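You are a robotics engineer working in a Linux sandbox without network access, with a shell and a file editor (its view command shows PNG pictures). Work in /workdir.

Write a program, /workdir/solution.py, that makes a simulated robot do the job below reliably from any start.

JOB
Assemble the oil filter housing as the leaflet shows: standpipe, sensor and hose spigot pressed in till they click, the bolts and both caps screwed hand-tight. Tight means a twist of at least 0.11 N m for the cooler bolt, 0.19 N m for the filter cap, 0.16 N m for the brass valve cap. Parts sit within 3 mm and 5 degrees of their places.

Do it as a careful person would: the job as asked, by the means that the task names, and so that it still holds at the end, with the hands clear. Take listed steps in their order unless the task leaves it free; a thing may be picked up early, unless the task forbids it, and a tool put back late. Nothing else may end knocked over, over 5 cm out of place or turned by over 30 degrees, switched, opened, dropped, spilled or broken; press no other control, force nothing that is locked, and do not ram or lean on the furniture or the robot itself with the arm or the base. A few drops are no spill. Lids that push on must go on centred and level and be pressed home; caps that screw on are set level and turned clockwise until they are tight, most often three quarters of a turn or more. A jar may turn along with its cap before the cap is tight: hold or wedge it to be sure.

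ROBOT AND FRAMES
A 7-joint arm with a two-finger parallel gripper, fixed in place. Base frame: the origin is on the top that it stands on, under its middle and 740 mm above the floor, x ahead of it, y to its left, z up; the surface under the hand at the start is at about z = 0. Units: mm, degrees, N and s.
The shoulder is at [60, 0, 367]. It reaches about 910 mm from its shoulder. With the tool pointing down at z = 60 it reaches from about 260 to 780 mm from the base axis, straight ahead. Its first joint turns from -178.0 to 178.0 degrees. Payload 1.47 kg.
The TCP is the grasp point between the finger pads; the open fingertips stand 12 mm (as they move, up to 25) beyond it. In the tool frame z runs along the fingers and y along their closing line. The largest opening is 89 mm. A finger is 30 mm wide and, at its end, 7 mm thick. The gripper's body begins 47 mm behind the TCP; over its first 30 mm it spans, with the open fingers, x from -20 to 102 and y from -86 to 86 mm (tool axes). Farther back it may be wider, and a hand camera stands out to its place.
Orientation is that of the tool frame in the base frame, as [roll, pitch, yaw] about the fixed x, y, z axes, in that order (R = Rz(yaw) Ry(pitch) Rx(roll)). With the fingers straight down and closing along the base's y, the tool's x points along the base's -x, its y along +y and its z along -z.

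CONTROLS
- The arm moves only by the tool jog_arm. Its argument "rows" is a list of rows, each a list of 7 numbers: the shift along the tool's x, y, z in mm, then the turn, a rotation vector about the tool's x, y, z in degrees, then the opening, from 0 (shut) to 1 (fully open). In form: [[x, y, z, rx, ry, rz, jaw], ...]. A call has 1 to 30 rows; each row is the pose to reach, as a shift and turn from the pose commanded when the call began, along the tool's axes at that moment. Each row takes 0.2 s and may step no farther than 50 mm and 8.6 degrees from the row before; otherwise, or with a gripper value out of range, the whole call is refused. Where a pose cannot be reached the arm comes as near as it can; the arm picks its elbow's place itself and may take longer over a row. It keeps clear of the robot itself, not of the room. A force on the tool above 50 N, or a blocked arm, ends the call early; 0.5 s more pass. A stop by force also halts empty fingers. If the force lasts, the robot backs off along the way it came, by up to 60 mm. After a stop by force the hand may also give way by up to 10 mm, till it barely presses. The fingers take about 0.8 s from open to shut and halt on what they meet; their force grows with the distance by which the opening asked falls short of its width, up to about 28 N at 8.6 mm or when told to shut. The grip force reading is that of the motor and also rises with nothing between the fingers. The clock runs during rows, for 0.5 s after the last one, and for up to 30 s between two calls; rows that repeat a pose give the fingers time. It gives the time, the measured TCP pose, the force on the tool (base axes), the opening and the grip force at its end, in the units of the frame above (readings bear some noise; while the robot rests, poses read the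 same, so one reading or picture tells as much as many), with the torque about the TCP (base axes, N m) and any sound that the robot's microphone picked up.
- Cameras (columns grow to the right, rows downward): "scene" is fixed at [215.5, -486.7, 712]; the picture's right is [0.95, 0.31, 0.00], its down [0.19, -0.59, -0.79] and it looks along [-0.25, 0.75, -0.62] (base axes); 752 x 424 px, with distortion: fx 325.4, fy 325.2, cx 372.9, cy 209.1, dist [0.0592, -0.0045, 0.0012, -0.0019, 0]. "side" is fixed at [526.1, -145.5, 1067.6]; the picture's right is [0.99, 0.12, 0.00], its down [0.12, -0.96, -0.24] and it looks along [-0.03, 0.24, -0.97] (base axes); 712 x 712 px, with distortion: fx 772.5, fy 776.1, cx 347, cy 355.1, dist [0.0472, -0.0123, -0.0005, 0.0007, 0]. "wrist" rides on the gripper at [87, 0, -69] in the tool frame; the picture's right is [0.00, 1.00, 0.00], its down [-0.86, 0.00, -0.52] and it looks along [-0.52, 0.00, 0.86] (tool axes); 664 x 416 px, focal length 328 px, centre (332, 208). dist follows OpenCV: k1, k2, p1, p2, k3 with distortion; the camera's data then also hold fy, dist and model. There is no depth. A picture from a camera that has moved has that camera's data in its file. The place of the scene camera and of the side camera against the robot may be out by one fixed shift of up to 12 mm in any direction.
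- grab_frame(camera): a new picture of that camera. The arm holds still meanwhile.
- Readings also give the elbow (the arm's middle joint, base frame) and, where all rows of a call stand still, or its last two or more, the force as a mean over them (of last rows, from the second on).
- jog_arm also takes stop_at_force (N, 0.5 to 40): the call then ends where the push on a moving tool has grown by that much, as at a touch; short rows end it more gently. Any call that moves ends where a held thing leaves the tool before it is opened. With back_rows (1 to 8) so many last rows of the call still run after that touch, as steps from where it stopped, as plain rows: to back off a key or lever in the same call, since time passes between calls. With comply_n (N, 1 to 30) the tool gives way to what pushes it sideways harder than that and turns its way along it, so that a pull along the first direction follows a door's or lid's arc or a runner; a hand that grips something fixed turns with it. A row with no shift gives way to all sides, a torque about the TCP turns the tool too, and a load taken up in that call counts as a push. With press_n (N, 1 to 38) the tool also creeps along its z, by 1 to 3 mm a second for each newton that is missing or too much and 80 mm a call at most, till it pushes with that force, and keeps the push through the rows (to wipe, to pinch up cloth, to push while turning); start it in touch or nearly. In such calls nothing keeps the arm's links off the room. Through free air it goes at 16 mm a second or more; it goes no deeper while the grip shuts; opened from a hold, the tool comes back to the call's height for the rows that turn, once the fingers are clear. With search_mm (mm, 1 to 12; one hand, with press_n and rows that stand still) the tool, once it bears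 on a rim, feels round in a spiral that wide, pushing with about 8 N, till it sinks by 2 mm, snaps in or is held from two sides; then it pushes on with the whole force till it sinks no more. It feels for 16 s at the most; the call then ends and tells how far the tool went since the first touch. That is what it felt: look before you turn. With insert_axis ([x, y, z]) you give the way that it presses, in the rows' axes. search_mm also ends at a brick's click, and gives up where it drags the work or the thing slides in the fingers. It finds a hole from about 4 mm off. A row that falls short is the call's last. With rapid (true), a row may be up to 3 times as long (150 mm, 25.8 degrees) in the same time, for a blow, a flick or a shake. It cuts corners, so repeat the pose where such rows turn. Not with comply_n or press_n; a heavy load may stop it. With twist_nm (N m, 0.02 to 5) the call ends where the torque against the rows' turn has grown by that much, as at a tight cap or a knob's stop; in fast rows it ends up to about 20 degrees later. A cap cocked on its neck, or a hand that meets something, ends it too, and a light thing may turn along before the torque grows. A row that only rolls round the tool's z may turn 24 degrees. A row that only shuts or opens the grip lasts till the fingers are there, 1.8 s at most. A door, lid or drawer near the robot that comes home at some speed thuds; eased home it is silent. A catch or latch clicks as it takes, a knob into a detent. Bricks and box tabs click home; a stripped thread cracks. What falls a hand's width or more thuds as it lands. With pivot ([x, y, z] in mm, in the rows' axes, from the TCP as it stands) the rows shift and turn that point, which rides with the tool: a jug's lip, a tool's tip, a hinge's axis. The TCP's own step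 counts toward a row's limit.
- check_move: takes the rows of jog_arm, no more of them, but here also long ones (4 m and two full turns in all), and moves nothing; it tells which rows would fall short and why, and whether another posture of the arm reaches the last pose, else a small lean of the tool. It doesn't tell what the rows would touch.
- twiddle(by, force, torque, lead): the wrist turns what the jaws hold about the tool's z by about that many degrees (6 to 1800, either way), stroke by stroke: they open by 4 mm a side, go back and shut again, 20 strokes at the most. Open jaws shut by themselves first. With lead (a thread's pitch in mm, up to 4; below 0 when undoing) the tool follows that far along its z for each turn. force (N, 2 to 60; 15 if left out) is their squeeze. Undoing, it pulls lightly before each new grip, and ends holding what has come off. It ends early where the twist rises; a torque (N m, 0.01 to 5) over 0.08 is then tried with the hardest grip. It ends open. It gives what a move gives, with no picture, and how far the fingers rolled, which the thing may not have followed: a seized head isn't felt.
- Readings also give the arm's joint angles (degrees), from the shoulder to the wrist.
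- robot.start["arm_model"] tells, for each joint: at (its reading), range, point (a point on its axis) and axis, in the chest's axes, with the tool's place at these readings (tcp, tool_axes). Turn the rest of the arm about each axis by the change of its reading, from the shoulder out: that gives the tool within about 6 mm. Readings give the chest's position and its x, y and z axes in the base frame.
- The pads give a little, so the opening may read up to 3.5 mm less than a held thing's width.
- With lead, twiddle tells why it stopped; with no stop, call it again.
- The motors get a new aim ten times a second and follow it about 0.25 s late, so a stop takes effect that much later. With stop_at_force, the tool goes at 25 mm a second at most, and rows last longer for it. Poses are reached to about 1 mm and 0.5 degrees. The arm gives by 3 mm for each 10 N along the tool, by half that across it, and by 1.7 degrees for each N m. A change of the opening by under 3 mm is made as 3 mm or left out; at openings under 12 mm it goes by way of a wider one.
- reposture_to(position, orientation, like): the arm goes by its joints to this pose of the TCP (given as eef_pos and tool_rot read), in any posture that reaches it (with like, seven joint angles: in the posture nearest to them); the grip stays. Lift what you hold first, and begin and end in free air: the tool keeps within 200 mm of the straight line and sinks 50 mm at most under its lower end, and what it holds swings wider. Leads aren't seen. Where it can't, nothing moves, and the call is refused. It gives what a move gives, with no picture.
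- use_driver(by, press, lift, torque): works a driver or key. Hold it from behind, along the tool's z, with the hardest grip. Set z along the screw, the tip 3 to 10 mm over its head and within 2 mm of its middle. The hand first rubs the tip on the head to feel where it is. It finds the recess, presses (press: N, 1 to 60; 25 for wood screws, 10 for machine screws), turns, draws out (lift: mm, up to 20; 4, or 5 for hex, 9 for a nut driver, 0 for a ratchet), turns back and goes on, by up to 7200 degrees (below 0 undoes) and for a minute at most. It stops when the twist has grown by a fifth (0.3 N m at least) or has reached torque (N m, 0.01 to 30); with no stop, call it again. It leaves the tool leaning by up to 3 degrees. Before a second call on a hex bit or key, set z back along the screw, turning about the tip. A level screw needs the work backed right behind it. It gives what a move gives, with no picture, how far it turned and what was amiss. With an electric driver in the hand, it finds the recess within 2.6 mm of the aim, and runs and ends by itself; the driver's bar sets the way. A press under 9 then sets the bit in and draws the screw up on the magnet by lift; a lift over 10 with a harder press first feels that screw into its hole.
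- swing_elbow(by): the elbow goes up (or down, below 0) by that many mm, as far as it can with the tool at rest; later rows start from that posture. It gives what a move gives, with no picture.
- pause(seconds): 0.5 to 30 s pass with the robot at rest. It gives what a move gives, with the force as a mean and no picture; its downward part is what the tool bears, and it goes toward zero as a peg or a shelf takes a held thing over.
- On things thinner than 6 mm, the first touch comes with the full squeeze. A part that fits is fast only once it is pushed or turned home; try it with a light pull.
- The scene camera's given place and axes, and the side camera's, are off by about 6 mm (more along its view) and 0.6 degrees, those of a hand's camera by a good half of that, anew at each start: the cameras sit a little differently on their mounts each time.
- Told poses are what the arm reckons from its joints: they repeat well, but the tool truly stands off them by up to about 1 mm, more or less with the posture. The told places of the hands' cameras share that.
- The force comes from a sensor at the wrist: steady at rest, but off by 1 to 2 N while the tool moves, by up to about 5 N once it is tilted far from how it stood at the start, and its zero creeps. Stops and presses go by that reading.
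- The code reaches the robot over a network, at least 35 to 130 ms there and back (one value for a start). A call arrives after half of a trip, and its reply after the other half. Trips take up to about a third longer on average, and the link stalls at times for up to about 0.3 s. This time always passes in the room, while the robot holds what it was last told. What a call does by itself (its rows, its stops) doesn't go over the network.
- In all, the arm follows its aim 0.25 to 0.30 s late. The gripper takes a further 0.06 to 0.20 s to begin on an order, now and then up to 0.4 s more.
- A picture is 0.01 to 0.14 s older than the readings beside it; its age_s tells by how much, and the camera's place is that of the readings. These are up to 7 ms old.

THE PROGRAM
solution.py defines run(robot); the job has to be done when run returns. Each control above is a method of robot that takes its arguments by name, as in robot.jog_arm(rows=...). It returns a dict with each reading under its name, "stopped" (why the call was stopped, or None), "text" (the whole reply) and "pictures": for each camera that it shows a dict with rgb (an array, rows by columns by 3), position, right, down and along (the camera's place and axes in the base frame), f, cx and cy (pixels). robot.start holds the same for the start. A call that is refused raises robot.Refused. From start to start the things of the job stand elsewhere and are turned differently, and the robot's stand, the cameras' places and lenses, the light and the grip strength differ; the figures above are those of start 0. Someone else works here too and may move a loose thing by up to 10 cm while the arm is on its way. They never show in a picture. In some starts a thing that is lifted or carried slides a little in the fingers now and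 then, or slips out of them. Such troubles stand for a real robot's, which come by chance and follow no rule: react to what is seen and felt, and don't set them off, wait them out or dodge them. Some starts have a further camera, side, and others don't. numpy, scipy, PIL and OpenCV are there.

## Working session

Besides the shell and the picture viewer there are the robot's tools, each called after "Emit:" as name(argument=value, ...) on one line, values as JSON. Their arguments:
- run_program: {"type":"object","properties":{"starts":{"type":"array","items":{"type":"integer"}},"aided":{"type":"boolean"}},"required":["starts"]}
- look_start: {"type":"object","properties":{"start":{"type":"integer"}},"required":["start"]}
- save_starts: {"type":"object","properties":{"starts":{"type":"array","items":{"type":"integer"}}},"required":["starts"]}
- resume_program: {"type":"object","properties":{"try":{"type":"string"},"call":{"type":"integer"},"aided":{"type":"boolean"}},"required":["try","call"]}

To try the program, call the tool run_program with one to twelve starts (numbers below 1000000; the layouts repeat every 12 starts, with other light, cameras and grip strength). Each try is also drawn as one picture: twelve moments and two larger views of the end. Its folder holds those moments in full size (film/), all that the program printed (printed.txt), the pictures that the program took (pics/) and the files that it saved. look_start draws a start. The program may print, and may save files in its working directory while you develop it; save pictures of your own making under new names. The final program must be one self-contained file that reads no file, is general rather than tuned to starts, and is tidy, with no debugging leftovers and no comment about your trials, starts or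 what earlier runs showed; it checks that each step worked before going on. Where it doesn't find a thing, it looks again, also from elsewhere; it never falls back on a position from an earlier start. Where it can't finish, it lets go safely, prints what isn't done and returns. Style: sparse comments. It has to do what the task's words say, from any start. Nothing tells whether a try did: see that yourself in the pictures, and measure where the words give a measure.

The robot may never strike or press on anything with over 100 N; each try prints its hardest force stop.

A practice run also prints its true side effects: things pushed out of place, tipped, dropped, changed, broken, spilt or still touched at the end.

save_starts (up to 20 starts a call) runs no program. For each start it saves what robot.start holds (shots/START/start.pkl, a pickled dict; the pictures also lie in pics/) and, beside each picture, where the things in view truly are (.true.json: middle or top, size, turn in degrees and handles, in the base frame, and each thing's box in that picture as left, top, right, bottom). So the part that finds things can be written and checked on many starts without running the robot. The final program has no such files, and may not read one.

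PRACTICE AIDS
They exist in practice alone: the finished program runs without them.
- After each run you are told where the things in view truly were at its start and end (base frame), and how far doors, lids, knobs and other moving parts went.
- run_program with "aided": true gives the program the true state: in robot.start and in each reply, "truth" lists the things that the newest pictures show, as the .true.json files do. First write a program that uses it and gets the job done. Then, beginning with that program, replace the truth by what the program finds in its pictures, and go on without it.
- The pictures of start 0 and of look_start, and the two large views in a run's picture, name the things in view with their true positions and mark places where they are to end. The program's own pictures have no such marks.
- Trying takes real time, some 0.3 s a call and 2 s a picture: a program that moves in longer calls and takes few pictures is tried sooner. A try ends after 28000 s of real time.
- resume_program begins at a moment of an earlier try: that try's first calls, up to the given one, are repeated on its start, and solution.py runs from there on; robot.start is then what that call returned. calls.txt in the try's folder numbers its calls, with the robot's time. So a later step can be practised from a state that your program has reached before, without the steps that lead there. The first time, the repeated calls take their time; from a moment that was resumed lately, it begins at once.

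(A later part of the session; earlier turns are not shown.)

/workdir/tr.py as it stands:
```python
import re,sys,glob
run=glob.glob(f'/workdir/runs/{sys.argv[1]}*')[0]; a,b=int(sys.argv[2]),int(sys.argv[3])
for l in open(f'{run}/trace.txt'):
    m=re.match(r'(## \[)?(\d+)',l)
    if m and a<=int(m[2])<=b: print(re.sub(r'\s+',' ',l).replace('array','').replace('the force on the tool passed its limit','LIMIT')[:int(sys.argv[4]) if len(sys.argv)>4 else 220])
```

Emit:
run_program(starts=[84,85,86,87,88,89,90,91,92,93,94,95], aided=false)

```text
start 84: the program ran to its end; ended at 1791 s after 1144 calls; force stops 0; side effects: none; picture: runs/031_start84/film.png
truly, at the start (base frame, mm): large orange seal middle [649.0, 110.0, 33.0], turned 8.0 degrees; small green seal middle [756.0, 125.0, 33.0], turned 8.0 degrees; small green seal middle [809.0, 133.0, 33.0], turned 8.0 degrees; large orange seal middle [703.0, 118.0, 33.0], turned 8.0 degrees; new oil cooler middle [436.0, -46.0, 24.0], turned -153.0 degrees; oil filter middle [257.0, 327.0, 36.0], turned -23.0 degrees; valve piston middle [635.0, 213.0, 35.0], turned 8.0 degrees; valve spring middle [795.0, 236.0, 31.0], turned 8.0 degrees; cooler bolt middle [603.0, 10.0, 9.0], turned 128.0 degrees; cooler bolt middle [736.0, 36.0, 9.0], turned 68.0 degrees; cooler bolt middle [417.0, 267.0, 9.0], turned -37.0 degrees; cooler bolt middle [652.0, 353.0, 9.0], turned -141.0 degrees; white standpipe middle [353.0, 300.0, 13.0], turned 8.0 degrees; filter cap middle [179.0, 198.0, 31.0], turned 58.0 degrees; brass valve cap middle [734.0, 280.0, 48.0], turned 8.0 degrees; oil pressure sensor middle [588.0, 204.0, 11.0], turned 115.0 degrees
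truly, at the end (base frame, mm): large orange seal middle [423.0, 165.0, 45.0], turned 125.0 degrees; small green seal middle [487.0, 165.0, 45.0], turned 9.0 degrees; small green seal middle [423.0, 205.0, 45.0], turned 30.0 degrees; large orange seal middle [487.0, 205.0, 45.0], turned 2.0 degrees; new oil cooler middle [437.0, 35.0, 28.0], turned -161.0 degrees; oil filter middle [257.0, 327.0, 36.0], turned -23.0 degrees; valve piston middle [635.0, 213.0, 35.0], turned 8.0 degrees; valve spring middle [795.0, 236.0, 31.0], turned 8.0 degrees; cooler bolt middle [603.0, 10.0, 9.0], turned 128.0 degrees; cooler bolt middle [736.0, 36.0, 9.0], turned 68.0 degrees; cooler bolt middle [417.0, 267.0, 9.0], turned -37.0 degrees; cooler bolt middle [652.0, 353.0, 9.0], turned -141.0 degrees; white standpipe middle [353.0, 300.0, 13.0], turned 8.0 degrees; filter cap middle [179.0, 198.0, 31.0], turned 58.0 degrees; brass valve cap middle [734.0, 280.0, 48.0], turned 8.0 degrees; oil pressure sensor middle [588.0, 204.0, 11.0], turned 115.0 degrees
leaflet score 0.63
cooler: the fingers met something on the way down
  route: the cooler slipped out of the fingers
cooler: the cooler slipped out of the fingers
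cooler: no cooler was found
cooler: no cooler was found
cooler: no cooler was found
cooler: no cooler was found
cooler: no cooler was found
cooler: no cooler was found
cooler: no cooler was found
Traceback (most recent call last):
  File "solution.py", line 2725, in run
    job.assemble()
    ~~~~~~~~~~~~^^
  File "solution.py", line 2319, in assemble
    raise Failed(f"the {kind} could not be fitted")
<run_path>.Failed: the cooler could not be fitted
Stopped: the cooler could not be fitted. Not done: cooler, bolt, sensor, spigot, standpipe, piston, spring, brass cap, filter, filter cap.

start 85: the program ran to its end; ended at 2275 s after 957 calls; force stops 0; side effects: none; picture: runs/031_start85/film.png
truly, at the start (base frame, mm): large orange seal middle [262.0, -505.0, 33.0], turned -90.0 degrees; small green seal middle [263.0, -613.0, 33.0], turned -90.0 degrees; small green seal middle [263.0, -667.0, 33.0], turned -90.0 degrees; large orange seal middle [262.0, -559.0, 33.0], turned -90.0 degrees; new oil cooler middle [178.0, -9.0, 24.0], turned -92.0 degrees; oil filter middle [385.0, -47.0, 36.0], turned -147.0 degrees; valve piston middle [366.0, -504.0, 35.0], turned -90.0 degrees; valve spring middle [367.0, -666.0, 31.0], turned -90.0 degrees; cooler bolt middle [39.0, -682.0, 9.0], turned -70.0 degrees; cooler bolt middle [189.0, -669.0, 9.0], turned -54.0 degrees; cooler bolt middle [89.0, -437.0, 9.0], turned 44.0 degrees; cooler bolt middle [378.0, -397.0, 9.0], turned -79.0 degrees; white standpipe middle [128.0, -344.0, 13.0], turned -20.0 degrees; filter cap middle [558.0, -82.0, 31.0], turned 180.0 degrees; brass valve cap middle [419.0, -612.0, 48.0], turned -90.0 degrees; oil pressure sensor middle [403.0, -317.0,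 11.0], turned 81.0 degrees
truly, at the end (base frame, mm): large orange seal middle [265.0, -324.0, 45.0], turned -149.0 degrees; small green seal middle [265.0, -387.0, 45.0], turned 72.0 degrees; small green seal middle [305.0, -323.0, 45.0], turned -83.0 degrees; large orange seal middle [305.0, -387.0, 45.0], turned -89.0 degrees; new oil cooler middle [285.0, -355.0, 68.0], turned -90.0 degrees; oil filter middle [285.0, -210.0, 84.0], turned -87.0 degrees; valve piston middle [217.0, -266.0, 58.0], turned 150.0 degrees; valve spring middle [217.0, -266.0, 74.0], turned 137.0 degrees; cooler bolt middle [313.0, -421.0, 51.0], turned -171.0 degrees; cooler bolt middle [257.0, -421.0, 51.0], turned -140.0 degrees; cooler bolt middle [257.0, -289.0, 51.0], turned -125.0 degrees; cooler bolt middle [313.0, -289.0, 51.0], turned 70.0 degrees; white standpipe middle [285.0, -210.0, 76.0], turned -120.0 degrees; filter cap middle [285.0, -210.0, 104.0], turned 32.0 degrees; brass valve cap middle [217.0, -266.0, 66.0], turned 34.0 degrees; oil pressure sensor middle [217.0, -336.0, 51.0], turned -135.0 degrees
leaflet score 0.76
bolt: there is no way to the seat with this grip
The oil filter housing is assembled.

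start 86: the program ran to its end; ended at 2340 s after 952 calls; force stops 0; side effects: none; picture: runs/031_start86/film.png
truly, at the start (base frame, mm): large orange seal middle [383.0, 203.0, 33.0], turned -180.0 degrees; small green seal middle [275.0, 203.0, 33.0], turned 180.0 degrees; small green seal middle [221.0, 203.0, 33.0], turned 180.0 degrees; large orange seal middle [329.0, 203.0, 33.0], turned -180.0 degrees; new oil cooler middle [864.0, 232.0, 24.0], turned -145.0 degrees; oil filter middle [839.0, -56.0, 36.0], turned 135.0 degrees; valve piston middle [383.0, 99.0, 35.0], turned 180.0 degrees; valve spring middle [221.0, 99.0, 31.0], turned 180.0 degrees; cooler bolt middle [401.0, 278.0, 9.0], turned 139.0 degrees; cooler bolt middle [277.0, 257.0, 9.0], turned -5.0 degrees; cooler bolt middle [514.0, 273.0, 9.0], turned 80.0 degrees; cooler bolt middle [409.0, -33.0, 9.0], turned 67.0 degrees; white standpipe middle [431.0, 109.0, 13.0], turned 153.0 degrees; filter cap middle [741.0, 2.0, 31.0], turned -9.0 degrees; brass valve cap middle [275.0, 47.0, 48.0], turned -180.0 degrees; oil pressure sensor middle [622.0, -35.0, 11.0], turned -71.0 degrees
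truly, at the end (base frame, mm): large orange seal middle [513.0, 95.0, 45.0], turned -164.0 degrees; small green seal middle [513.0, 135.0, 45.0], turned 173.0 degrees; small green seal middle [577.0, 95.0, 45.0], turned 113.0 degrees; large orange seal middle [577.0, 135.0, 45.0], turned 18.0 degrees; new oil cooler middle [545.0, 115.0, 68.0], turned 180.0 degrees; oil filter middle [690.0, 115.0, 84.0], turned 148.0 degrees; valve piston middle [634.0, 183.0, 58.0], turned 1.0 degrees; valve spring middle [634.0, 184.0, 74.0], turned 111.0 degrees; cooler bolt middle [479.0, 87.0, 51.0], turned 100.0 degrees; cooler bolt middle [611.0, 143.0, 51.0], turned 107.0 degrees; cooler bolt middle [611.0, 87.0, 51.0], turned -79.0 degrees; cooler bolt middle [479.0, 143.0, 51.0], turned 82.0 degrees; white standpipe middle [690.0, 115.0, 76.0], turned 96.0 degrees; filter cap middle [690.0, 115.0, 104.0], turned -138.0 degrees; brass valve cap middle [634.0, 183.0, 66.0], turned -118.0 degrees; oil pressure sensor middle [564.0, 183.0, 51.0], turned -131.0 degrees
leaflet score 0.61
The oil filter housing is assembled.

start 87: the program ran to its end; ended at 2363 s after 968 calls; force stops 0; side effects: none; picture: runs/031_start87/film.png
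truly, at the start (base frame, mm): large orange seal middle [505.0, -271.0, 33.0], turned -42.0 degrees; small green seal middle [585.0, -343.0, 33.0], turned -42.0 degrees; small green seal middle [625.0, -379.0, 33.0], turned -42.0 degrees; large orange seal middle [545.0, -307.0, 33.0], turned -42.0 degrees; new oil cooler middle [236.0, -126.0, 24.0], turned -45.0 degrees; oil filter middle [440.0, 8.0, 36.0], turned 48.0 degrees; valve piston middle [575.0, -194.0, 35.0], turned -42.0 degrees; valve spring middle [695.0, -302.0, 31.0], turned -42.0 degrees; cooler bolt middle [533.0, -437.0, 9.0], turned 108.0 degrees; cooler bolt middle [577.0, -61.0, 9.0], turned -25.0 degrees; cooler bolt middle [364.0, -323.0, 9.0], turned -131.0 degrees; cooler bolt middle [751.0, -388.0, 9.0], turned 4.0 degrees; white standpipe middle [755.0, -195.0, 13.0], turned -162.0 degrees; filter cap middle [222.0, 192.0, 31.0], turned -108.0 degrees; brass valve cap middle [690.0, -227.0, 48.0], turned -42.0 degrees; oil pressure sensor middle [512.0, -103.0, 19.0], turned 139.0 degrees
truly, at the end (base frame, mm): large orange seal middle [490.0, -129.0, 45.0], turned -65.0 degrees; small green seal middle [462.0, -157.0, 45.0], turned 77.0 degrees; small green seal middle [444.0, -83.0, 45.0], turned -59.0 degrees; large orange seal middle [416.0, -112.0, 45.0], turned -30.0 degrees; new oil cooler middle [453.0, -120.0, 68.0], turned -45.0 degrees; oil filter middle [350.0, -18.0, 84.0], turned -147.0 degrees; valve piston middle [342.0, -105.0, 58.0], turned -124.0 degrees; valve spring middle [342.0, -105.0, 74.0], turned 6.0 degrees; cooler bolt middle [386.0, -93.0, 51.0], turned -113.0 degrees; cooler bolt middle [426.0, -54.0, 51.0], turned 87.0 degrees; cooler bolt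 middle [519.0, -147.0, 51.0], turned -96.0 degrees; cooler bolt middle [479.0, -187.0, 51.0], turned -139.0 degrees; white standpipe middle [350.0, -18.0, 76.0], turned -99.0 degrees; filter cap middle [350.0, -18.0, 104.0], turned -57.0 degrees; brass valve cap middle [342.0, -105.0, 66.0], turned -180.0 degrees; oil pressure sensor middle [391.0, -155.0, 51.0], turned -130.0 degrees
leaflet score 0.68
  route: reposture_to was refused: it found no way there; nothing moved
The oil filter housing is assembled.

start 88: the program ran to its end; ended at 2620 s after 1162 calls; force stops 1, the hardest at 50 N; side effects: none; picture: runs/031_start88/film.png
truly, at the start (base frame, mm): large orange seal middle [596.0, 158.0, 33.0], turned -6.0 degrees; small green seal middle [703.0, 147.0, 33.0], turned -6.0 degrees; small green seal middle [757.0, 141.0, 33.0], turned -6.0 degrees; large orange seal middle [650.0, 153.0, 33.0], turned -6.0 degrees; new oil cooler middle [236.0, 376.0, 24.0], turned -12.0 degrees; oil filter middle [371.0, 359.0, 36.0], turned -16.0 degrees; valve piston middle [607.0, 262.0, 35.0], turned -6.0 degrees; valve spring middle [768.0, 244.0, 31.0], turned -6.0 degrees; cooler bolt middle [480.0, 293.0, 17.0], turned 145.0 degrees; cooler bolt middle [570.0, -13.0, 9.0], turned 88.0 degrees; cooler bolt middle [660.0, 441.0, 9.0], turned -30.0 degrees; cooler bolt middle [836.0, 230.0, 9.0], turned -107.0 degrees; white standpipe middle [608.0, 59.0, 13.0], turned 91.0 degrees; filter cap middle [297.0, 92.0, 31.0], turned 30.0 degrees; brass valve cap middle [720.0, 302.0, 48.0], turned -6.0 degrees; oil pressure sensor middle [442.0, 312.0, 11.0], turned 43.0 degrees
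truly, at the end (base frame, mm): large orange seal middle [488.0, 255.0, 45.0], turned 60.0 degrees; small green seal middle [423.0, 255.0, 45.0], turned 21.0 degrees; small green seal middle [487.0, 215.0, 45.0], turned -110.0 degrees; large orange seal middle [424.0, 215.0, 45.0], turned 126.0 degrees; new oil cooler middle [455.0, 235.0, 68.0], turned 180.0 degrees; oil filter middle [310.0, 235.0, 84.0], turned 172.0 degrees; valve piston middle [366.0, 167.0, 58.0], turned -24.0 degrees; valve spring middle [366.0, 167.0, 74.0], turned 118.0 degrees; cooler bolt middle [521.0, 207.0, 51.0], turned -29.0 degrees; cooler bolt middle [389.0, 263.0, 51.0], turned 122.0 degrees; cooler bolt middle [521.0, 263.0, 51.0], turned -33.0 degrees; cooler bolt middle [389.0, 207.0, 51.0], turned -37.0 degrees; white standpipe middle [310.0, 235.0, 76.0], turned -53.0 degrees; filter cap middle [310.0, 235.0, 104.0], turned 18.0 degrees; brass valve cap middle [366.0, 167.0, 66.0], turned -138.0 degrees; oil pressure sensor middle [436.0, 167.0, 51.0], turned -68.0 degrees
leaflet score 0.57
bolt: the part is not seen where it was
The oil filter housing is assembled.

start 89: the program ran to its end; ended at 2296 s after 929 calls; force stops 0; side effects: none; picture: runs/031_start89/film.png
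truly, at the start (base frame, mm): large orange seal middle [517.0, 197.0, 33.0], turned 0.0 degrees; small green seal middle [625.0, 197.0, 33.0], turned 0.0 degrees; small green seal middle [679.0, 197.0, 33.0], turned 0.0 degrees; large orange seal middle [571.0, 197.0, 33.0], turned 0.0 degrees; new oil cooler middle [-43.0, 356.0, 24.0], turned 145.0 degrees; oil filter middle [361.0, 421.0, 36.0], turned -143.0 degrees; valve piston middle [517.0, 301.0, 35.0], turned 0.0 degrees; valve spring middle [679.0, 301.0, 31.0], turned 0.0 degrees; cooler bolt middle [512.0, 134.0, 7.0], turned 81.0 degrees; cooler bolt middle [291.0, 129.0, 9.0], turned 172.0 degrees; cooler bolt middle [473.0, 415.0, 9.0], turned 97.0 degrees; cooler bolt middle [551.0, 426.0, 9.0], turned -143.0 degrees; white standpipe middle [498.0, 88.0, 13.0], turned -171.0 degrees; filter cap middle [223.0, 378.0, 31.0], turned 144.0 degrees; brass valve cap middle [625.0, 353.0, 48.0], turned 0.0 degrees; oil pressure sensor middle [716.0, 148.0, 11.0], turned 83.0 degrees
truly, at the end (base frame, mm): large orange seal middle [387.0, 305.0, 45.0], turned 68.0 degrees; small green seal middle [323.0, 305.0, 45.0], turned 66.0 degrees; small green seal middle [387.0, 265.0, 45.0], turned 167.0 degrees; large orange seal middle [324.0, 265.0, 45.0], turned 119.0 degrees; new oil cooler middle [355.0, 285.0, 68.0], turned -180.0 degrees; oil filter middle [210.0, 285.0, 84.0], turned -137.0 degrees; valve piston middle [266.0, 217.0, 58.0], turned 101.0 degrees; valve spring middle [266.0, 217.0, 74.0], turned 152.0 degrees; cooler bolt middle [289.0, 313.0, 51.0], turned -78.0 degrees; cooler bolt middle [421.0, 313.0, 51.0], turned -53.0 degrees; cooler bolt middle [289.0, 257.0, 51.0], turned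 -141.0 degrees; cooler bolt middle [421.0, 257.0, 51.0], turned -35.0 degrees; white standpipe middle [210.0, 285.0, 76.0], turned -72.0 degrees; filter cap middle [210.0, 285.0, 104.0], turned -4.0 degrees; brass valve cap middle [266.0, 217.0, 66.0], turned -20.0 degrees; oil pressure sensor middle [336.0, 217.0, 51.0], turned -59.0 degrees
leaflet score 0.58
  route: reposture_to was refused: it found no way there; nothing moved
spigot: the spigot slipped out of the fingers
The oil filter housing is assembled.

start 90: the program ran to its end; ended at 2345 s after 938 calls; force stops 0; side effects: none; picture: runs/031_start90/film.png
truly, at the start (base frame, mm): large orange seal middle [470.0, -262.0, 33.0], turned -45.0 degrees; small green seal middle [546.0, -338.0, 33.0], turned -45.0 degrees; small green seal middle [584.0, -376.0, 33.0], turned -45.0 degrees; large orange seal middle [508.0, -300.0, 33.0], turned -45.0 degrees; new oil cooler middle [167.0, -145.0, 24.0], turned -152.0 degrees; oil filter middle [247.0, 110.0, 36.0], turned 81.0 degrees; valve piston middle [543.0, -188.0, 35.0], turned -45.0 degrees; valve spring middle [658.0, -303.0, 31.0], turned -45.0 degrees; cooler bolt middle [537.0, -41.0, 9.0], turned 169.0 degrees; cooler bolt middle [345.0, -266.0, 9.0], turned 8.0 degrees; cooler bolt middle [603.0, -65.0, 9.0], turned -45.0 degrees; cooler bolt middle [571.0, -498.0, 9.0], turned 166.0 degrees; white standpipe middle [402.0, -248.0, 13.0], turned -76.0 degrees; filter cap middle [225.0, 330.0, 31.0], turned 97.0 degrees; brass valve cap middle [656.0, -228.0, 48.0], turned -45.0 degrees; oil pressure sensor middle [441.0, 53.0, 11.0], turned -59.0 degrees
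truly, at the end (base frame, mm): large orange seal middle [381.0, -76.0, 45.0], turned -154.0 degrees; small green seal middle [409.0, -48.0, 45.0], turned 7.0 degrees; small green seal middle [426.0, -122.0, 45.0], turned 165.0 degrees; large orange seal middle [454.0, -93.0, 45.0], turned 22.0 degrees; new oil cooler middle [417.0, -85.0, 68.0], turned -45.0 degrees; oil filter middle [315.0, 17.0, 84.0], turned 29.0 degrees; valve piston middle [307.0, -70.0, 58.0], turned -76.0 degrees; valve spring middle [308.0, -71.0, 74.0], turned -91.0 degrees; cooler bolt middle [484.0, -112.0, 51.0], turned -53.0 degrees; cooler bolt middle [444.0, -151.0, 51.0], turned -90.0 degrees; cooler bolt middle [390.0, -18.0, 51.0], turned 36.0 degrees; cooler bolt middle [351.0, -58.0, 51.0], turned -150.0 degrees; white standpipe middle [315.0, 18.0, 76.0], turned 119.0 degrees; filter cap middle [315.0, 18.0, 104.0], turned -123.0 degrees; brass valve cap middle [306.0, -70.0, 66.0], turned 81.0 degrees; oil pressure sensor middle [356.0, -120.0, 51.0], turned -105.0 degrees
leaflet score 0.68
The oil filter housing is assembled.

start 91: the program ran to its end; ended at 3089 s after 1355 calls; force stops 0; side effects: none; picture: runs/031_start91/film.png
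truly, at the start (base frame, mm): large orange seal middle [576.0, 100.0, 33.0], turned 0.0 degrees; small green seal middle [684.0, 100.0, 33.0], turned 0.0 degrees; small green seal middle [738.0, 100.0, 33.0], turned 0.0 degrees; large orange seal middle [630.0, 100.0, 33.0], turned 0.0 degrees; new oil cooler middle [290.0, -49.0, 24.0], turned 89.0 degrees; oil filter middle [118.0, 305.0, 36.0], turned 154.0 degrees; valve piston middle [576.0, 204.0, 35.0], turned 0.0 degrees; valve spring middle [738.0, 204.0, 31.0], turned 0.0 degrees; cooler bolt middle [640.0, -69.0, 9.0], turned 106.0 degrees; cooler bolt middle [683.0, 383.0, 9.0], turned -29.0 degrees; cooler bolt middle [522.0, 135.0, 7.0], turned 14.0 degrees; cooler bolt middle [504.0, 178.0, 11.0], turned -10.0 degrees; white standpipe middle [823.0, 192.0, 13.0], turned -31.0 degrees; filter cap middle [5.0, 394.0, 31.0], turned 11.0 degrees; brass valve cap middle [684.0, 256.0, 48.0], turned 0.0 degrees; oil pressure sensor middle [469.0, 265.0, 11.0], turned 106.0 degrees
truly, at the end (base frame, mm): large orange seal middle [437.0, 205.0, 45.0], turned -128.0 degrees; small green seal middle [437.0, 165.0, 45.0], turned 37.0 degrees; small green seal middle [374.0, 205.0, 45.0], turned 1.0 degrees; large orange seal middle [373.0, 165.0, 45.0], turned 90.0 degrees; new oil cooler middle [405.0, 185.0, 68.0], turned 0.0 degrees; oil filter middle [260.0, 185.0, 84.0], turned 72.0 degrees; valve piston middle [316.0, 117.0, 58.0], turned 53.0 degrees; valve spring middle [316.0, 116.0, 74.0], turned 114.0 degrees; cooler bolt middle [339.0, 213.0, 51.0], turned 102.0 degrees; cooler bolt middle [471.0, 213.0, 51.0], turned -13.0 degrees; cooler bolt middle [339.0, 157.0, 51.0], turned -93.0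 degrees; cooler bolt middle [471.0, 157.0, 51.0], turned -80.0 degrees; white standpipe middle [260.0, 185.0, 76.0], turned -6.0 degrees; filter cap middle [260.0, 185.0, 104.0], turned -26.0 degrees; brass valve cap middle [316.0, 117.0, 66.0], turned -135.0 degrees; oil pressure sensor middle [386.0, 117.0, 51.0], turned -47.0 degrees
leaflet score 0.64
bolt: the part is not seen where it was
bolt: the fingers did not close on the part
The oil filter housing is assembled.

start 92: the program ran to its end; ended at 2561 s after 1078 calls; force stops 0; side effects: none; picture: runs/031_start92/film.png
truly, at the start (base frame, mm): large orange seal middle [226.0, 434.0, 33.0], turned 45.0 degrees; small green seal middle [303.0, 511.0, 33.0], turned 45.0 degrees; small green seal middle [341.0, 549.0, 33.0], turned 45.0 degrees; large orange seal middle [264.0, 472.0, 33.0], turned 45.0 degrees; new oil cooler middle [-239.0, 90.0, 24.0], turned -121.0 degrees; oil filter middle [-71.0, 443.0, 36.0], turned 72.0 degrees; valve piston middle [153.0, 508.0, 35.0], turned 45.0 degrees; valve spring middle [267.0, 622.0, 31.0], turned 45.0 degrees; cooler bolt middle [226.0, 257.0, 9.0], turned 79.0 degrees; cooler bolt middle [116.0, 647.0, 9.0], turned -91.0 degrees; cooler bolt middle [394.0, 586.0, 9.0], turned -163.0 degrees; cooler bolt middle [464.0, 577.0, 9.0], turned -113.0 degrees; white standpipe middle [302.0, 688.0, 13.0], turned -72.0 degrees; filter cap middle [-213.0, 305.0, 31.0], turned 97.0 degrees; brass valve cap middle [192.0, 621.0, 48.0], turned 45.0 degrees; oil pressure sensor middle [254.0, 301.0, 11.0], turned 106.0 degrees
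truly, at the end (base frame, mm): large orange seal middle [41.0, 346.0, 45.0], turned 47.0 degrees; small green seal middle [13.0, 374.0, 45.0], turned -139.0 degrees; small green seal middle [86.0, 390.0, 45.0], turned 9.0 degrees; large orange seal middle [58.0, 418.0, 45.0], turned -75.0 degrees; new oil cooler middle [49.0, 382.0, 68.0], turned -135.0 degrees; oil filter middle [-53.0, 279.0, 84.0], turned 84.0 degrees; valve piston middle [35.0, 271.0, 58.0], turned 86.0 degrees; valve spring middle [35.0, 270.0, 74.0], turned 99.0 degrees; cooler bolt middle [116.0, 409.0, 51.0], turned 45.0 degrees; cooler bolt middle [-17.0, 355.0, 51.0], turned -5.0 degrees; cooler bolt middle [23.0, 315.0, 51.0], turned -25.0 degrees; cooler bolt middle [76.0, 448.0, 51.0], turned -140.0 degrees; white standpipe middle [-53.0, 279.0, 76.0], turned 53.0 degrees; filter cap middle [-53.0, 279.0, 104.0], turned 89.0 degrees; brass valve cap middle [35.0, 271.0, 66.0], turned -50.0 degrees; oil pressure sensor middle [84.0, 320.0, 51.0], turned 129.0 degrees
leaflet score 0.61
green seal: the part is not seen where it was
  route: the bolt slipped out of the fingers
bolt: the bolt slipped out of the fingers
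  route: the bolt slipped out of the fingers
bolt: the bolt slipped out of the fingers
The oil filter housing is assembled.

start 93: the program ran to its end; ended at 2344 s after 1006 calls; force stops 0; side effects: none; picture: runs/031_start93/film.png
truly, at the start (base frame, mm): large orange seal middle [567.0, 197.0, 33.0], turned 0.0 degrees; small green seal middle [675.0, 197.0, 33.0], turned 0.0 degrees; small green seal middle [729.0, 197.0, 33.0], turned 0.0 degrees; large orange seal middle [621.0, 197.0, 33.0], turned 0.0 degrees; new oil cooler middle [63.0, 274.0, 24.0], turned 24.0 degrees; oil filter middle [352.0, 101.0, 36.0], turned -106.0 degrees; valve piston middle [567.0, 301.0, 35.0], turned 0.0 degrees; valve spring middle [729.0, 301.0, 31.0], turned 0.0 degrees; cooler bolt middle [341.0, 173.0, 9.0], turned -90.0 degrees; cooler bolt middle [607.0, 546.0, 9.0], turned 51.0 degrees; cooler bolt middle [718.0, 137.0, 9.0], turned 24.0 degrees; cooler bolt middle [381.0, 412.0, 9.0], turned 47.0 degrees; white standpipe middle [521.0, 262.0, 13.0], turned 179.0 degrees; filter cap middle [255.0, 376.0, 31.0], turned -93.0 degrees; brass valve cap middle [675.0, 353.0, 48.0], turned 0.0 degrees; oil pressure sensor middle [810.0, 261.0, 11.0], turned 133.0 degrees
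truly, at the end (base frame, mm): large orange seal middle [374.0, 265.0, 45.0], turned -54.0 degrees; small green seal middle [437.0, 265.0, 45.0], turned -128.0 degrees; small green seal middle [373.0, 305.0, 45.0], turned 174.0 degrees; large orange seal middle [437.0, 305.0, 45.0], turned 47.0 degrees; new oil cooler middle [405.0, 285.0, 68.0], turned 0.0 degrees; oil filter middle [260.0, 285.0, 84.0], turned -45.0 degrees; valve piston middle [317.0, 217.0, 58.0], turned -98.0 degrees; valve spring middle [317.0, 217.0, 74.0], turned 134.0 degrees; cooler bolt middle [471.0, 313.0, 51.0], turned -81.0 degrees; cooler bolt middle [471.0, 257.0, 51.0], turned -73.0 degrees; cooler bolt middle [339.0, 257.0, 51.0], turned -51.0 degrees; cooler bolt middle [339.0, 313.0, 51.0], turned -58.0 degrees; white standpipe middle [260.0, 285.0, 76.0], turned -60.0 degrees; filter cap middle [260.0, 285.0, 104.0], turned -9.0 degrees; brass valve cap middle [316.0, 217.0, 66.0], turned -33.0 degrees; oil pressure sensor middle [386.0, 217.0, 51.0], turned -31.0 degrees
leaflet score 0.73
The oil filter housing is assembled.

start 94: the program ran to its end; ended at 2482 s after 984 calls; force stops 0; side effects: none; picture: runs/031_start94/film.png
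truly, at the start (base frame, mm): large orange seal middle [417.0, 197.0, 33.0], turned 0.0 degrees; small green seal middle [525.0, 197.0, 33.0], turned 0.0 degrees; small green seal middle [579.0, 197.0, 33.0], turned 0.0 degrees; large orange seal middle [471.0, 197.0, 33.0], turned 0.0 degrees; new oil cooler middle [14.0, 393.0, 24.0], turned 3.0 degrees; oil filter middle [226.0, 415.0, 36.0], turned -45.0 degrees; valve piston middle [417.0, 301.0, 35.0], turned 0.0 degrees; valve spring middle [579.0, 301.0, 31.0], turned 0.0 degrees; cooler bolt middle [216.0, 366.0, 9.0], turned -84.0 degrees; cooler bolt middle [564.0, 110.0, 9.0], turned -155.0 degrees; cooler bolt middle [529.0, 440.0, 9.0], turned 31.0 degrees; cooler bolt middle [655.0, 324.0, 9.0], turned 123.0 degrees; white standpipe middle [359.0, 365.0, 13.0], turned 54.0 degrees; filter cap middle [-160.0, 391.0, 31.0], turned -33.0 degrees; brass valve cap middle [525.0, 353.0, 48.0], turned 0.0 degrees; oil pressure sensor middle [666.0, 241.0, 11.0], turned 177.0 degrees
truly, at the end (base frame, mm): large orange seal middle [223.0, 265.0, 45.0], turned 138.0 degrees; small green seal middle [223.0, 305.0, 45.0], turned 37.0 degrees; small green seal middle [287.0, 265.0, 45.0], turned -8.0 degrees; large orange seal middle [287.0, 305.0, 45.0], turned -90.0 degrees; new oil cooler middle [255.0, 285.0, 68.0], turned 0.0 degrees; oil filter middle [111.0, 285.0, 84.0], turned -15.0 degrees; valve piston middle [166.0, 217.0, 58.0], turned 174.0 degrees; valve spring middle [165.0, 217.0, 74.0], turned 83.0 degrees; cooler bolt middle [321.0, 257.0, 51.0], turned 93.0 degrees; cooler bolt middle [189.0, 313.0, 51.0], turned -36.0 degrees; cooler bolt middle [321.0, 313.0, 51.0], turned -30.0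 degrees; cooler bolt middle [189.0, 257.0, 51.0], turned -142.0 degrees; white standpipe middle [110.0, 285.0, 76.0], turned 54.0 degrees; filter cap middle [110.0, 285.0, 104.0], turned 32.0 degrees; brass valve cap middle [166.0, 217.0, 66.0], turned 44.0 degrees; oil pressure sensor middle [236.0, 217.0, 51.0], turned -30.0 degrees
leaflet score 0.6
  route: reposture_to was refused: it found no way there; nothing moved
  route: reposture_to was refused: it found no way there; nothing moved
The oil filter housing is assembled.

start 95: the program ran to its end; ended at 2626 s after 1131 calls; force stops 0; side effects: none; picture: runs/031_start95/film.png
truly, at the start (base frame, mm): large orange seal middle [628.0, 79.0, 33.0], turned 0.0 degrees; small green seal middle [736.0, 79.0, 33.0], turned 0.0 degrees; small green seal middle [790.0, 78.0, 33.0], turned 0.0 degrees; large orange seal middle [682.0, 79.0, 33.0], turned 0.0 degrees; new oil cooler middle [209.0, 113.0, 24.0], turned 27.0 degrees; oil filter middle [248.0, 257.0, 36.0], turned 21.0 degrees; valve piston middle [628.0, 183.0, 35.0], turned 0.0 degrees; valve spring middle [790.0, 182.0, 31.0], turned 0.0 degrees; cooler bolt middle [369.0, 186.0, 17.0], turned 171.0 degrees; cooler bolt middle [865.0, 129.0, 9.0], turned -120.0 degrees; cooler bolt middle [475.0, 315.0, 9.0], turned -101.0 degrees; cooler bolt middle [751.0, 358.0, 9.0], turned -112.0 degrees; white standpipe middle [747.0, -17.0, 13.0], turned 70.0 degrees; filter cap middle [52.0, 308.0, 31.0], turned 25.0 degrees; brass valve cap middle [736.0, 235.0, 48.0], turned 0.0 degrees; oil pressure sensor middle [761.0, 27.0, 11.0], turned -55.0 degrees
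truly, at the end (base frame, mm): large orange seal middle [474.0, 215.0, 45.0], turned -90.0 degrees; small green seal middle [537.0, 215.0, 45.0], turned 150.0 degrees; small green seal middle [473.0, 255.0, 45.0], turned 15.0 degrees; large orange seal middle [537.0, 255.0, 45.0], turned 23.0 degrees; new oil cooler middle [505.0, 235.0, 68.0], turned 0.0 degrees; oil filter middle [360.0, 235.0, 84.0], turned -32.0 degrees; valve piston middle [416.0, 167.0, 58.0], turned 126.0 degrees; valve spring middle [416.0, 167.0, 74.0], turned 2.0 degrees; cooler bolt middle [439.0, 207.0, 51.0], turned -60.0 degrees; cooler bolt middle [571.0, 207.0, 51.0], turned -86.0 degrees; cooler bolt middle [439.0, 263.0, 51.0], turned 58.0 degrees; cooler bolt middle [571.0, 263.0, 51.0], turned -104.0 degrees; white standpipe middle [360.0, 235.0, 76.0], turned -129.0 degrees; filter cap middle [360.0, 235.0, 104.0], turned -30.0 degrees; brass valve cap middle [416.0, 167.0, 66.0], turned 13.0 degrees; oil pressure sensor middle [486.0, 167.0, 51.0], turned -49.0 degrees
leaflet score 0.69
bolt: the part is not seen where it was
The oil filter housing is assembled.
```

```bash
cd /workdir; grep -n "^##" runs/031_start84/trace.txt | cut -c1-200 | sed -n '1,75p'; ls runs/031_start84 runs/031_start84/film
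```

```text
20:## [19] calibration [-1.21  2.66 -7.42 -0.12  0.3   0.06 -0.64 -1.11 -0.33 -0.1 ] 5 0.28 0.15
21:## [19] calibration [-1.5   2.58 -7.47 -0.14  0.36  0.09  0.   -0.   -0.33 -0.02] 5 0.28 0.15
24:## [21] station [454.5  184.81   0.  ] -0.04139330097169569
25:## [21] found orange seal 0.89 3 [647.88 110.15  33.  ] 
26:## [21] found orange seal 0.89 3 [701.39 117.73  33.  ] 
27:## [21] found green seal 0.89 1 [755.23 125.15  33.  ] 
28:## [21] found green seal 0.89 1 [808.74 132.63  33.  ] 
29:## [21] found piston 0.91 5 [633.39 213.18  35.  ] 
30:## [21] found brass cap 0.82 1 [733.53 279.97  48.  ] 
31:## [21] found standpipe 0.94 4 [352.08 299.89  12.88] 
32:## [21] found sensor 0.84 5 [588.29 204.76  11.27] 
33:## [21] found bolt 0.86 4 [602.5   10.18   8.3 ] 
34:## [21] found bolt 0.85 2 [651.14 352.93   8.39] 
35:## [21] found filter cap 0.81 3 [178.23 198.5   30.65] 
36:## [21] found bolt 0.85 5 [415.98 267.88   8.24] 
37:## [21] found cooler 0.96 3 [435.57 -47.31  23.5 ] 
43:## [26] examined spigot 0.85 0.87 [816.18 332.21  11.85]
44:## [26] found spigot 0.87 2 [816.18 332.21  11.85] 
45:## [26] found spring 0.86 3 [793.6  235.66  30.5 ] 
51:## [31] examined filter 0.73 0.94 [256.61 326.51  36.  ]
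52:## [31] found filter 0.94 2 [256.61 326.51  36.  ] 
56:## [34] found bolt 0.89 1 [734.69  36.72   8.2 ] 
57:## [34] PLAN orange seal 3.9 lean 0 to [-32. -20.  41.] 
62:## [38] confirm orange seal 0.89 [0.64 0.08 0.  ] 0.0
67:## [42] shut 16.8 of 21 7.2 [ 0.4 -0.1  0.8] at [-0.12  0.17  0.42]
71:## [45] lifted 16.8 [ 0.4 -0.4  0.4]
77:## [50] inserted orange seal short 1.1 foot [-31.97 -19.85  42.1 ] [ 1.1  0.6 -0.1]
88:## [60] top 3.2
93:## [64] pinch 12.9
102:## [72] bear 49.6:5/1 48.0:4/1 47.4:8/1 47.3:12/2 47.1:17/4 47.1:18/4 46.3:21/4 45.5:21/3 
108:## [77] top 0.1
114:## [82] inspected orange seal 0.75 [-0.    0.62  0.  ] rise 90 
115:## [82] seated orange seal [-0.    0.62 -3.  ] 0
116:## [82] FITTED orange seal  t 143.5
117:## [82] PLAN orange seal 3.9 lean 0 to [32. 20. 41.] 
123:## [87] confirm orange seal 0.9 [ 0.74 -0.21  0.  ] 0.0
128:## [91] shut 16.8 of 21 7.0 [0.3 0.1 0.5] at [-0.13 -0.22 -0.08]
132:## [94] lifted 16.8 [0.4 0.2 0.2]
138:## [99] inserted orange seal short 1.4 foot [32.02 19.75 42.4 ] [-0.2 -0.2  3.2]
149:## [109] top 2.5
154:## [113] pinch 12.9
164:## [122] bear 49.2:6/0 48.4:7/1 46.8:8/1 46.7:12/1 46.6:16/3 46.6:19/3 46.5:20/2 46.0:21/2 44.7:21/0 
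170:## [127] top -0.1
176:## [132] inspected orange seal 0.76 [-0.98  0.57  0.  ] rise 90 
177:## [132] seated orange seal [-0.98  0.57 -3.  ] 0
178:## [132] FITTED orange seal  t 217.0
179:## [132] PLAN green seal 3.4 lean 0 to [ 32. -20.  41.] 
185:## [137] confirm green seal 0.92 [ 0.15 -0.09  0.  ] 0.0
190:## [141] shut 15.2 of 17 7.3 [0.6 0.5 0.9] at [-0.08 -0.06  0.1 ]
194:## [144] lifted 15.2 [0.3 0.4 0.6]
200:## [149] inserted green seal short 1.4 foot [ 32.56 -19.87  42.4 ] [-0.4  0.4  2.8]
212:## [160] top 3.0
217:## [164] pinch 12.1
227:## [173] bear 50.1:4/1 48.6:6/1 48.0:7/1 47.6:11/3 47.5:14/3 47.3:17/4 47.3:20/4 46.3:21/4 45.5:20/2 
233:## [178] top -0.2
239:## [183] inspected green seal 0.77 [ 0.29 -0.21  0.  ] rise 90 
240:## [183] seated green seal [ 0.29 -0.21 -3.  ] 0
241:## [183] FITTED green seal  t 288.3
242:## [183] PLAN green seal 4.4 lean 24 to [-32.  20.  41.] 
248:## [188] confirm green seal 0.92 [-0.29  0.06 -0.  ] 0.0
253:## [192] shut 15.2 of 17 7.5 [0.3 1.  1.3] at [ 0.15  0.11 -0.24]
257:## [195] lifted 15.2 [0.2 1.  0.8]
263:## [200] inserted green seal short 1.9 foot [-31.79  20.13  43.29] [0.3 1.1 0.8]
274:## [210] top 3.8
279:## [214] pinch 12.1
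291:## [225] bear 50.9:5/2 50.8:10/2 50.3:14/2 50.2:15/1 49.8:16/1 49.2:18/1 48.5:17/1 48.0:18/2 47.5:20/1 46.6:21/1 45.3:21/1 
297:## [230] top -0.2
303:## [235] inspected green seal 0.76 [0.3  0.99 0.  ] rise 90 
304:## [235] seated green seal [ 0.3   0.99 -3.  ] 0
305:## [235] FITTED green seal  t 362.0
308:## [237] inspected cooler 0.94 [-0.51  1.9   0.  ] rise 90 
309:## [237] PLAN cooler 0.4 lean 0 to [ 0.   0.  43.7] 
314:## [241] confirm cooler 0.84 [ 0.64 -0.32  0.  ] 0.1
324:## [250] inspected bolt 0.85 [ 0.53  0.07 -0.19] rise 1 
329:## [254] inspected cooler 0.23 [ 6.93 -1.46 -0.  ] rise 90 
runs/031_start84:
calls.txt
film
film.png
pics
printed.txt
solution.py
state.pkl
trace.txt
views.pkl

runs/031_start84/film:
00_0s.png
01_73s.png
02_122s.png
03_170s.png
04_264s.png
05_406s.png
06_628s.png
07_818s.png
08_1008s.png
09_1180s.png
10_1458s.png
11_1791s.png
```

View /workdir/runs/031_start84/film.png

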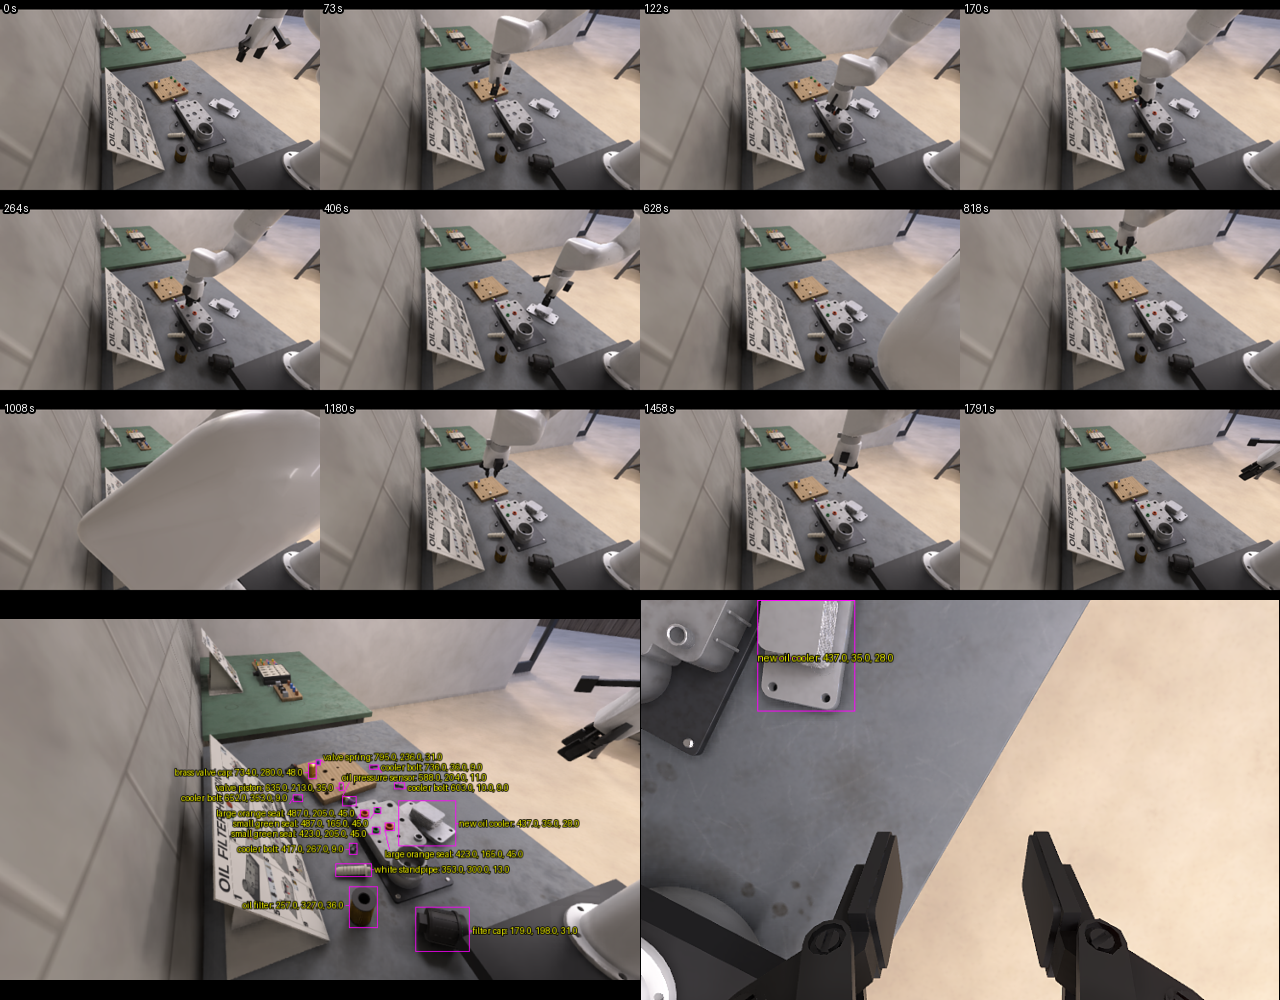

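```bash
cd /workdir && grep -n "^##" runs/031_start84/trace.txt | cut -c1-170 | sed -n '75,125p'; python3 tr.py 031_start84 258 285 200; cat show.py
```

```text
329:## [254] inspected cooler 0.23 [ 6.93 -1.46 -0.  ] rise 90 
330:## [254] TROUBLE cooler the fingers met something on the way down
333:## [256] found cooler 0.94 1 [401.61  -5.89  23.5 ] 
341:## [263] inspected cooler 0.92 [0.41 0.23 0.  ] rise 90 
342:## [263] PLAN cooler 0.4 lean 0 to [ 0.   0.  43.7] 
348:## [268] confirm cooler 0.83 [-0.27 -0.12  0.  ] 0.0
353:## [272] shut 56.9 of 57 28.0 [0.1 0.  0.8] at [-0.11 -0.09 -0.4 ]
357:## [275] lifted 56.9 [ 0.2  0.6 -4.2]
360:## [276] TROUBLE cooler the cooler slipped out of the fingers
369:## [284] seat cooler 0.56 [0.25 0.22 0.  ]
372:## [286] seat cooler 0.56 [0.25 0.22 0.  ]
376:## [289] seat cooler 0.44 [ 0.17  0.04 -0.  ]
392:## [304] seat cooler 0.31 [ 1.75  0.47 -0.  ]
396:## [307] seat cooler 0.31 [ 1.75  0.47 -0.  ]
400:## [310] seat cooler 0.28 [ 1.68  0.29 -0.  ]
403:## [312] seat cooler 0.32 [ 1.96 -1.62 -0.  ]
407:## [315] seat cooler 0.32 [ 1.96 -1.62 -0.  ]
413:## [320] seat cooler 0.32 [ 1.96 -1.62 -0.  ]
416:## [322] seat cooler 0.32 [ 1.96 -1.62 -0.  ]
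420:## [325] seat cooler 0.32 [ 1.96 -1.62 -0.  ]
425:## [329] seat cooler 0.32 [ 1.96 -1.62 -0.  ]
429:## [332] seat cooler 0.32 [ 1.96 -1.62 -0.  ]
434:## [336] seat cooler 0.32 [ 1.96 -1.62 -0.  ]
438:## [339] seat cooler 0.32 [ 1.96 -1.62 -0.  ]
441:## [341] seat cooler 0.28 [ 1.69  0.56 -0.  ]
444:## [343] seat cooler 0.28 [ 1.69  0.56 -0.  ]
448:## [346] seat cooler 0.28 [ 1.69  0.56 -0.  ]
466:## [363] seat cooler 0.29 [ 1.46  0.93 -0.  ]
470:## [366] seat cooler 0.29 [ 1.46  0.93 -0.  ]
474:## [369] seat cooler 0.29 [ 1.49  0.94 -0.  ]
477:## [371] seat cooler 0.29 [ 1.61  0.63 -0.  ]
481:## [374] seat cooler 0.29 [ 1.61  0.63 -0.  ]
485:## [377] seat cooler 0.29 [ 1.61  0.63 -0.  ]
490:## [381] seat cooler 0.29 [ 1.61  0.63 -0.  ]
494:## [384] seat cooler 0.29 [ 1.61  0.63 -0.  ]
497:## [386] seat cooler 0.29 [ 1.61  0.63 -0.  ]
501:## [389] seat cooler 0.29 [ 1.61  0.63 -0.  ]
505:## [392] seat cooler 0.29 [ 1.61  0.63 -0.  ]
510:## [396] seat cooler 0.29 [ 1.61  0.63 -0.  ]
515:## [400] seat cooler 0.29 [ 1.61  0.63 -0.  ]
519:## [403] seat cooler 0.29 [ 1.61  0.63 -0.  ]
525:## [408] seat cooler 0.29 [ 1.61  0.63 -0.  ]
526:## [408] TROUBLE cooler no cooler was found
545:## [426] seat cooler 0.3 [ 1.18  0.18 -0.  ]
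549:## [429] seat cooler 0.3 [ 1.18  0.18 -0.  ]
553:## [432] seat cooler 0.28 [ 1.42  0.17 -0.  ]
556:## [434] seat cooler 0.32 [ 1.52 -1.34 -0.  ]
560:## [437] seat cooler 0.32 [ 1.52 -1.34 -0.  ]
566:## [442] seat cooler 0.32 [ 1.52 -1.34 -0.  ]
569:## [444] seat cooler 0.32 [ 1.52 -1.34 -0.  ]
573:## [447] seat cooler 0.32 [ 1.52 -1.34 -0.  ]
258 picture 28 wrist 
259 394.9 w468 repostu dev 1 {} p [443.1 50.2 207.7] F [-0.4 -0.1 -0.6] M [0.01, -0.02, 0.01] gap 73.7 0.0 
260 picture 29 wrist 
261 396.6 w469 repostu dev 1 {} p [398.7 -37.6 180.1] F [-1. 0.4 0.3] M [-0.05, -0.14, -0.06] gap 73.7 0.0 
262 398.1 w470 repostu dev 1 {} p [ 378.9 -125.8 177.5] F [-1.6 1.6 2.2] M [-0.39, -0.1, -0.25] gap 73.7 0.1 
263 picture 30 wrist 
## [263] inspected cooler 0.92 [0.41 0.23 0. ] rise 90 
## [263] PLAN cooler 0.4 lean 0 to [ 0. 0. 43.7] 
264 400.5 w473 jog_arm (([0., 0., 0., 0., 0., 0., 1.]), 3) {} p [ 379. -125.8 177.5] F [-1.6 1.7 2.2] M [-0.39, -0.09, -0.24] gap 88.5 0.1 mean force: [-1.57, 1.62, 2.25] 
265 402.3 w473 repostu dev 6 {} p [363.9 -82.2 121.9] F [-0.7 0.6 0.7] M [-0.11, -0.11, -0.02] gap 88.5 0.1 
266 404.2 w474 repostu dev 6 {} p [402.1 -4.9 117.4] F [-0.2 0.8 0.2] M [-0.11, -0.01, 0.0] gap 88.5 0.0 
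267 404.9 w475 jog_arm (([-0., -0., 0., 0., -0., -0., 1.]), 1) {} p [402.2 -5.4 117.5] F [-0.1 0.7 0.2] M [-0.1, -0.01, -0.01] gap 88.5 0.0 mean force: [-0.1, 0.72, 0.14] 
268 picture 31 wrist 
## [268] confirm cooler 0.83 [-0.27 -0.12 0. ] 0.0 
269 406.5 w476 jog_arm (([-0.26, 0.03, -0.01, 0.04, -0.08, -0. , 0.82]), 4) {} p [402.1 -5.4 117.5] F [-0.1 0.7 0.1] M [-0.09, -0.01, 0.0] gap 73.7 0.1 mean force: [-0.1, 0.74, 0.15] 
270 410.5 w478 jog_arm (([ 0.19, 0.06, 76.07, 0. , 0. , 0. , 0.82]), 17) {'stop_at_force': 7.0} p [401.1 -5.6 41.3] F [0.4 0.7 0.2] M [-0.09, 0.06, 0.0] gap 73.7 0.0 
271 411.9 w479 jog_arm (([0.02, 0.01, 8. , 0. , 0. , 0. , 0.82]), 4) {'stop_at_force': 5.0} p [401.7 -5.9 33. ] F [0.3 0.7 0.3] M [-0.09, 0.05, 0.01] gap 73.7 0.1 
272 414.2 w481 jog_arm (([0., 0., 0., 0., 0., 0., 0.]), 3) {} p [401.9 -5.8 33.1] F [0.1 0. 0.8] M [-0.38, 0.17, 0.03] gap 56.9 28.0 mean force: [0.14, 0.65, 0.97] 
## [272] shut 56.9 of 57 28.0 [0.1 0. 0.8] at [-0.11 -0.09 -0.4 ] 
273 415.2 w482 jog_arm (([-0.02, -0.01, -8. , 0. , 0. , 0. , 0. ]), 2) {} p [401.1 -5.9 41. ] F [ 0.4 0.7 -3.7] M [-0.1, 0.06, 0.0] gap 56.9 27.8 
274 416.4 w483 jog_arm (([ -0.1 , -0.03, -38.04, 0. , 0. , 0. , 0. ]), 3) {} p [400.7 -6.4 78.9] F [ 0. 0.6 -4.1] M [-0.08, 0.01, 0.0] gap 56.9 27.7 
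275 417.5 w484 jog_arm (([ -0.1 , -0.03, -38.04, 0. , 0. , 0. , 0. ]), 2) {} p [401.9 -6. 117.7] F [ 0.2 0.6 -4.2] M [-0.08, 0.03, 0.0] gap 56.9 28.2 
## [275] lifted 56.9 [ 0.2 0.6 -4.2] 
276 419.0 w485 repostu dev 29 {} p [440.5 76.8 122.1] F [ 0. 0.6 -0.1] M [-0.09, 0.01, 0.0] gap 11.3 1.9 the held thing left the tool; the commanded pose is now the measured one 
## [276] TROUBLE cooler the cooler slipped out of the fingers 
277 420.8 w486 jog_arm (([0. , 0. , 0. , 0. , 0. , 0. , 0.35]), 3) {} p [439.5 72.7 121.7] F [0.1 0.6 0.3] M [-0.08, 0.04, 0.01] gap 30.8 0.0 mean force: [0.18, 0.62, 0.35] 
278 423.1 w487 repostu dev 7 {} p [423.6 4. 156.1] F [0.2 0.5 0.6] M [-0.08, 0.02, 0.0] gap 30.8 0.2 
279 425.1 w488 repostu dev 7 {} p [410. -24.9 203.1] F [-0.9 0.9 1.2] M [-0.18, -0.1, -0.07] gap 30.8 0.1 
280 picture 32 wrist 
281 426.9 w491 repostu dev 1 {} p [ 435.4 -100.3 203.4] F [-0.5 0.7 1.2] M [-0.17, -0.06, -0.05] gap 30.8 0.0 
282 picture 33 wrist 
283 429.2 w493 repostu dev 2 {} p [435.1 100.6 246.9] F [-0.2 1. 1.2] M [-0.2, -0.03, -0.03] gap 30.8 0.1 
284 picture 34 wrist 
## [284] seat cooler 0.56 [0.25 0.22 0. ] 
285 432.4 w496 repostu dev 0 {} p [ 360.7 -142.8 203.7] F [-0.4 1.1 1.2] M [-0.21, 0.0, -0.07] gap 30.8 0.1 
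exec(open('/workdir/dev.py').read())
D=views_of(sys.argv[1]); want=[int(a) for a in sys.argv[2:]]
ims=[]
for d in D:
    if want and d['call'] not in want: continue
    v=mkview(d); im=gam(v.rgb[:,:,::-1].copy(),.7)
    if d['load']:
        k,p,R=d['load']; pos=d['p']+d['R']@p; R=d['R']@R
        px,_=outline_of(k)(v,pos,R).seen(v,pos,R)
        for u in px: cv2.circle(im,(int(u[0]),int(u[1])),0,(0,255,0),-1)
    ims.append(label(im,d['call']))
cv2.imwrite('/tmp/s.png',grid_of(ims,2))
```

```bash
cd /workdir && python3 show.py runs/031_start84 280 282 284 286; ls -la /tmp/s.png
```

```text
-rw-r--r-- 1 agent agent 1614637 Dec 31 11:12 /tmp/s.png
```

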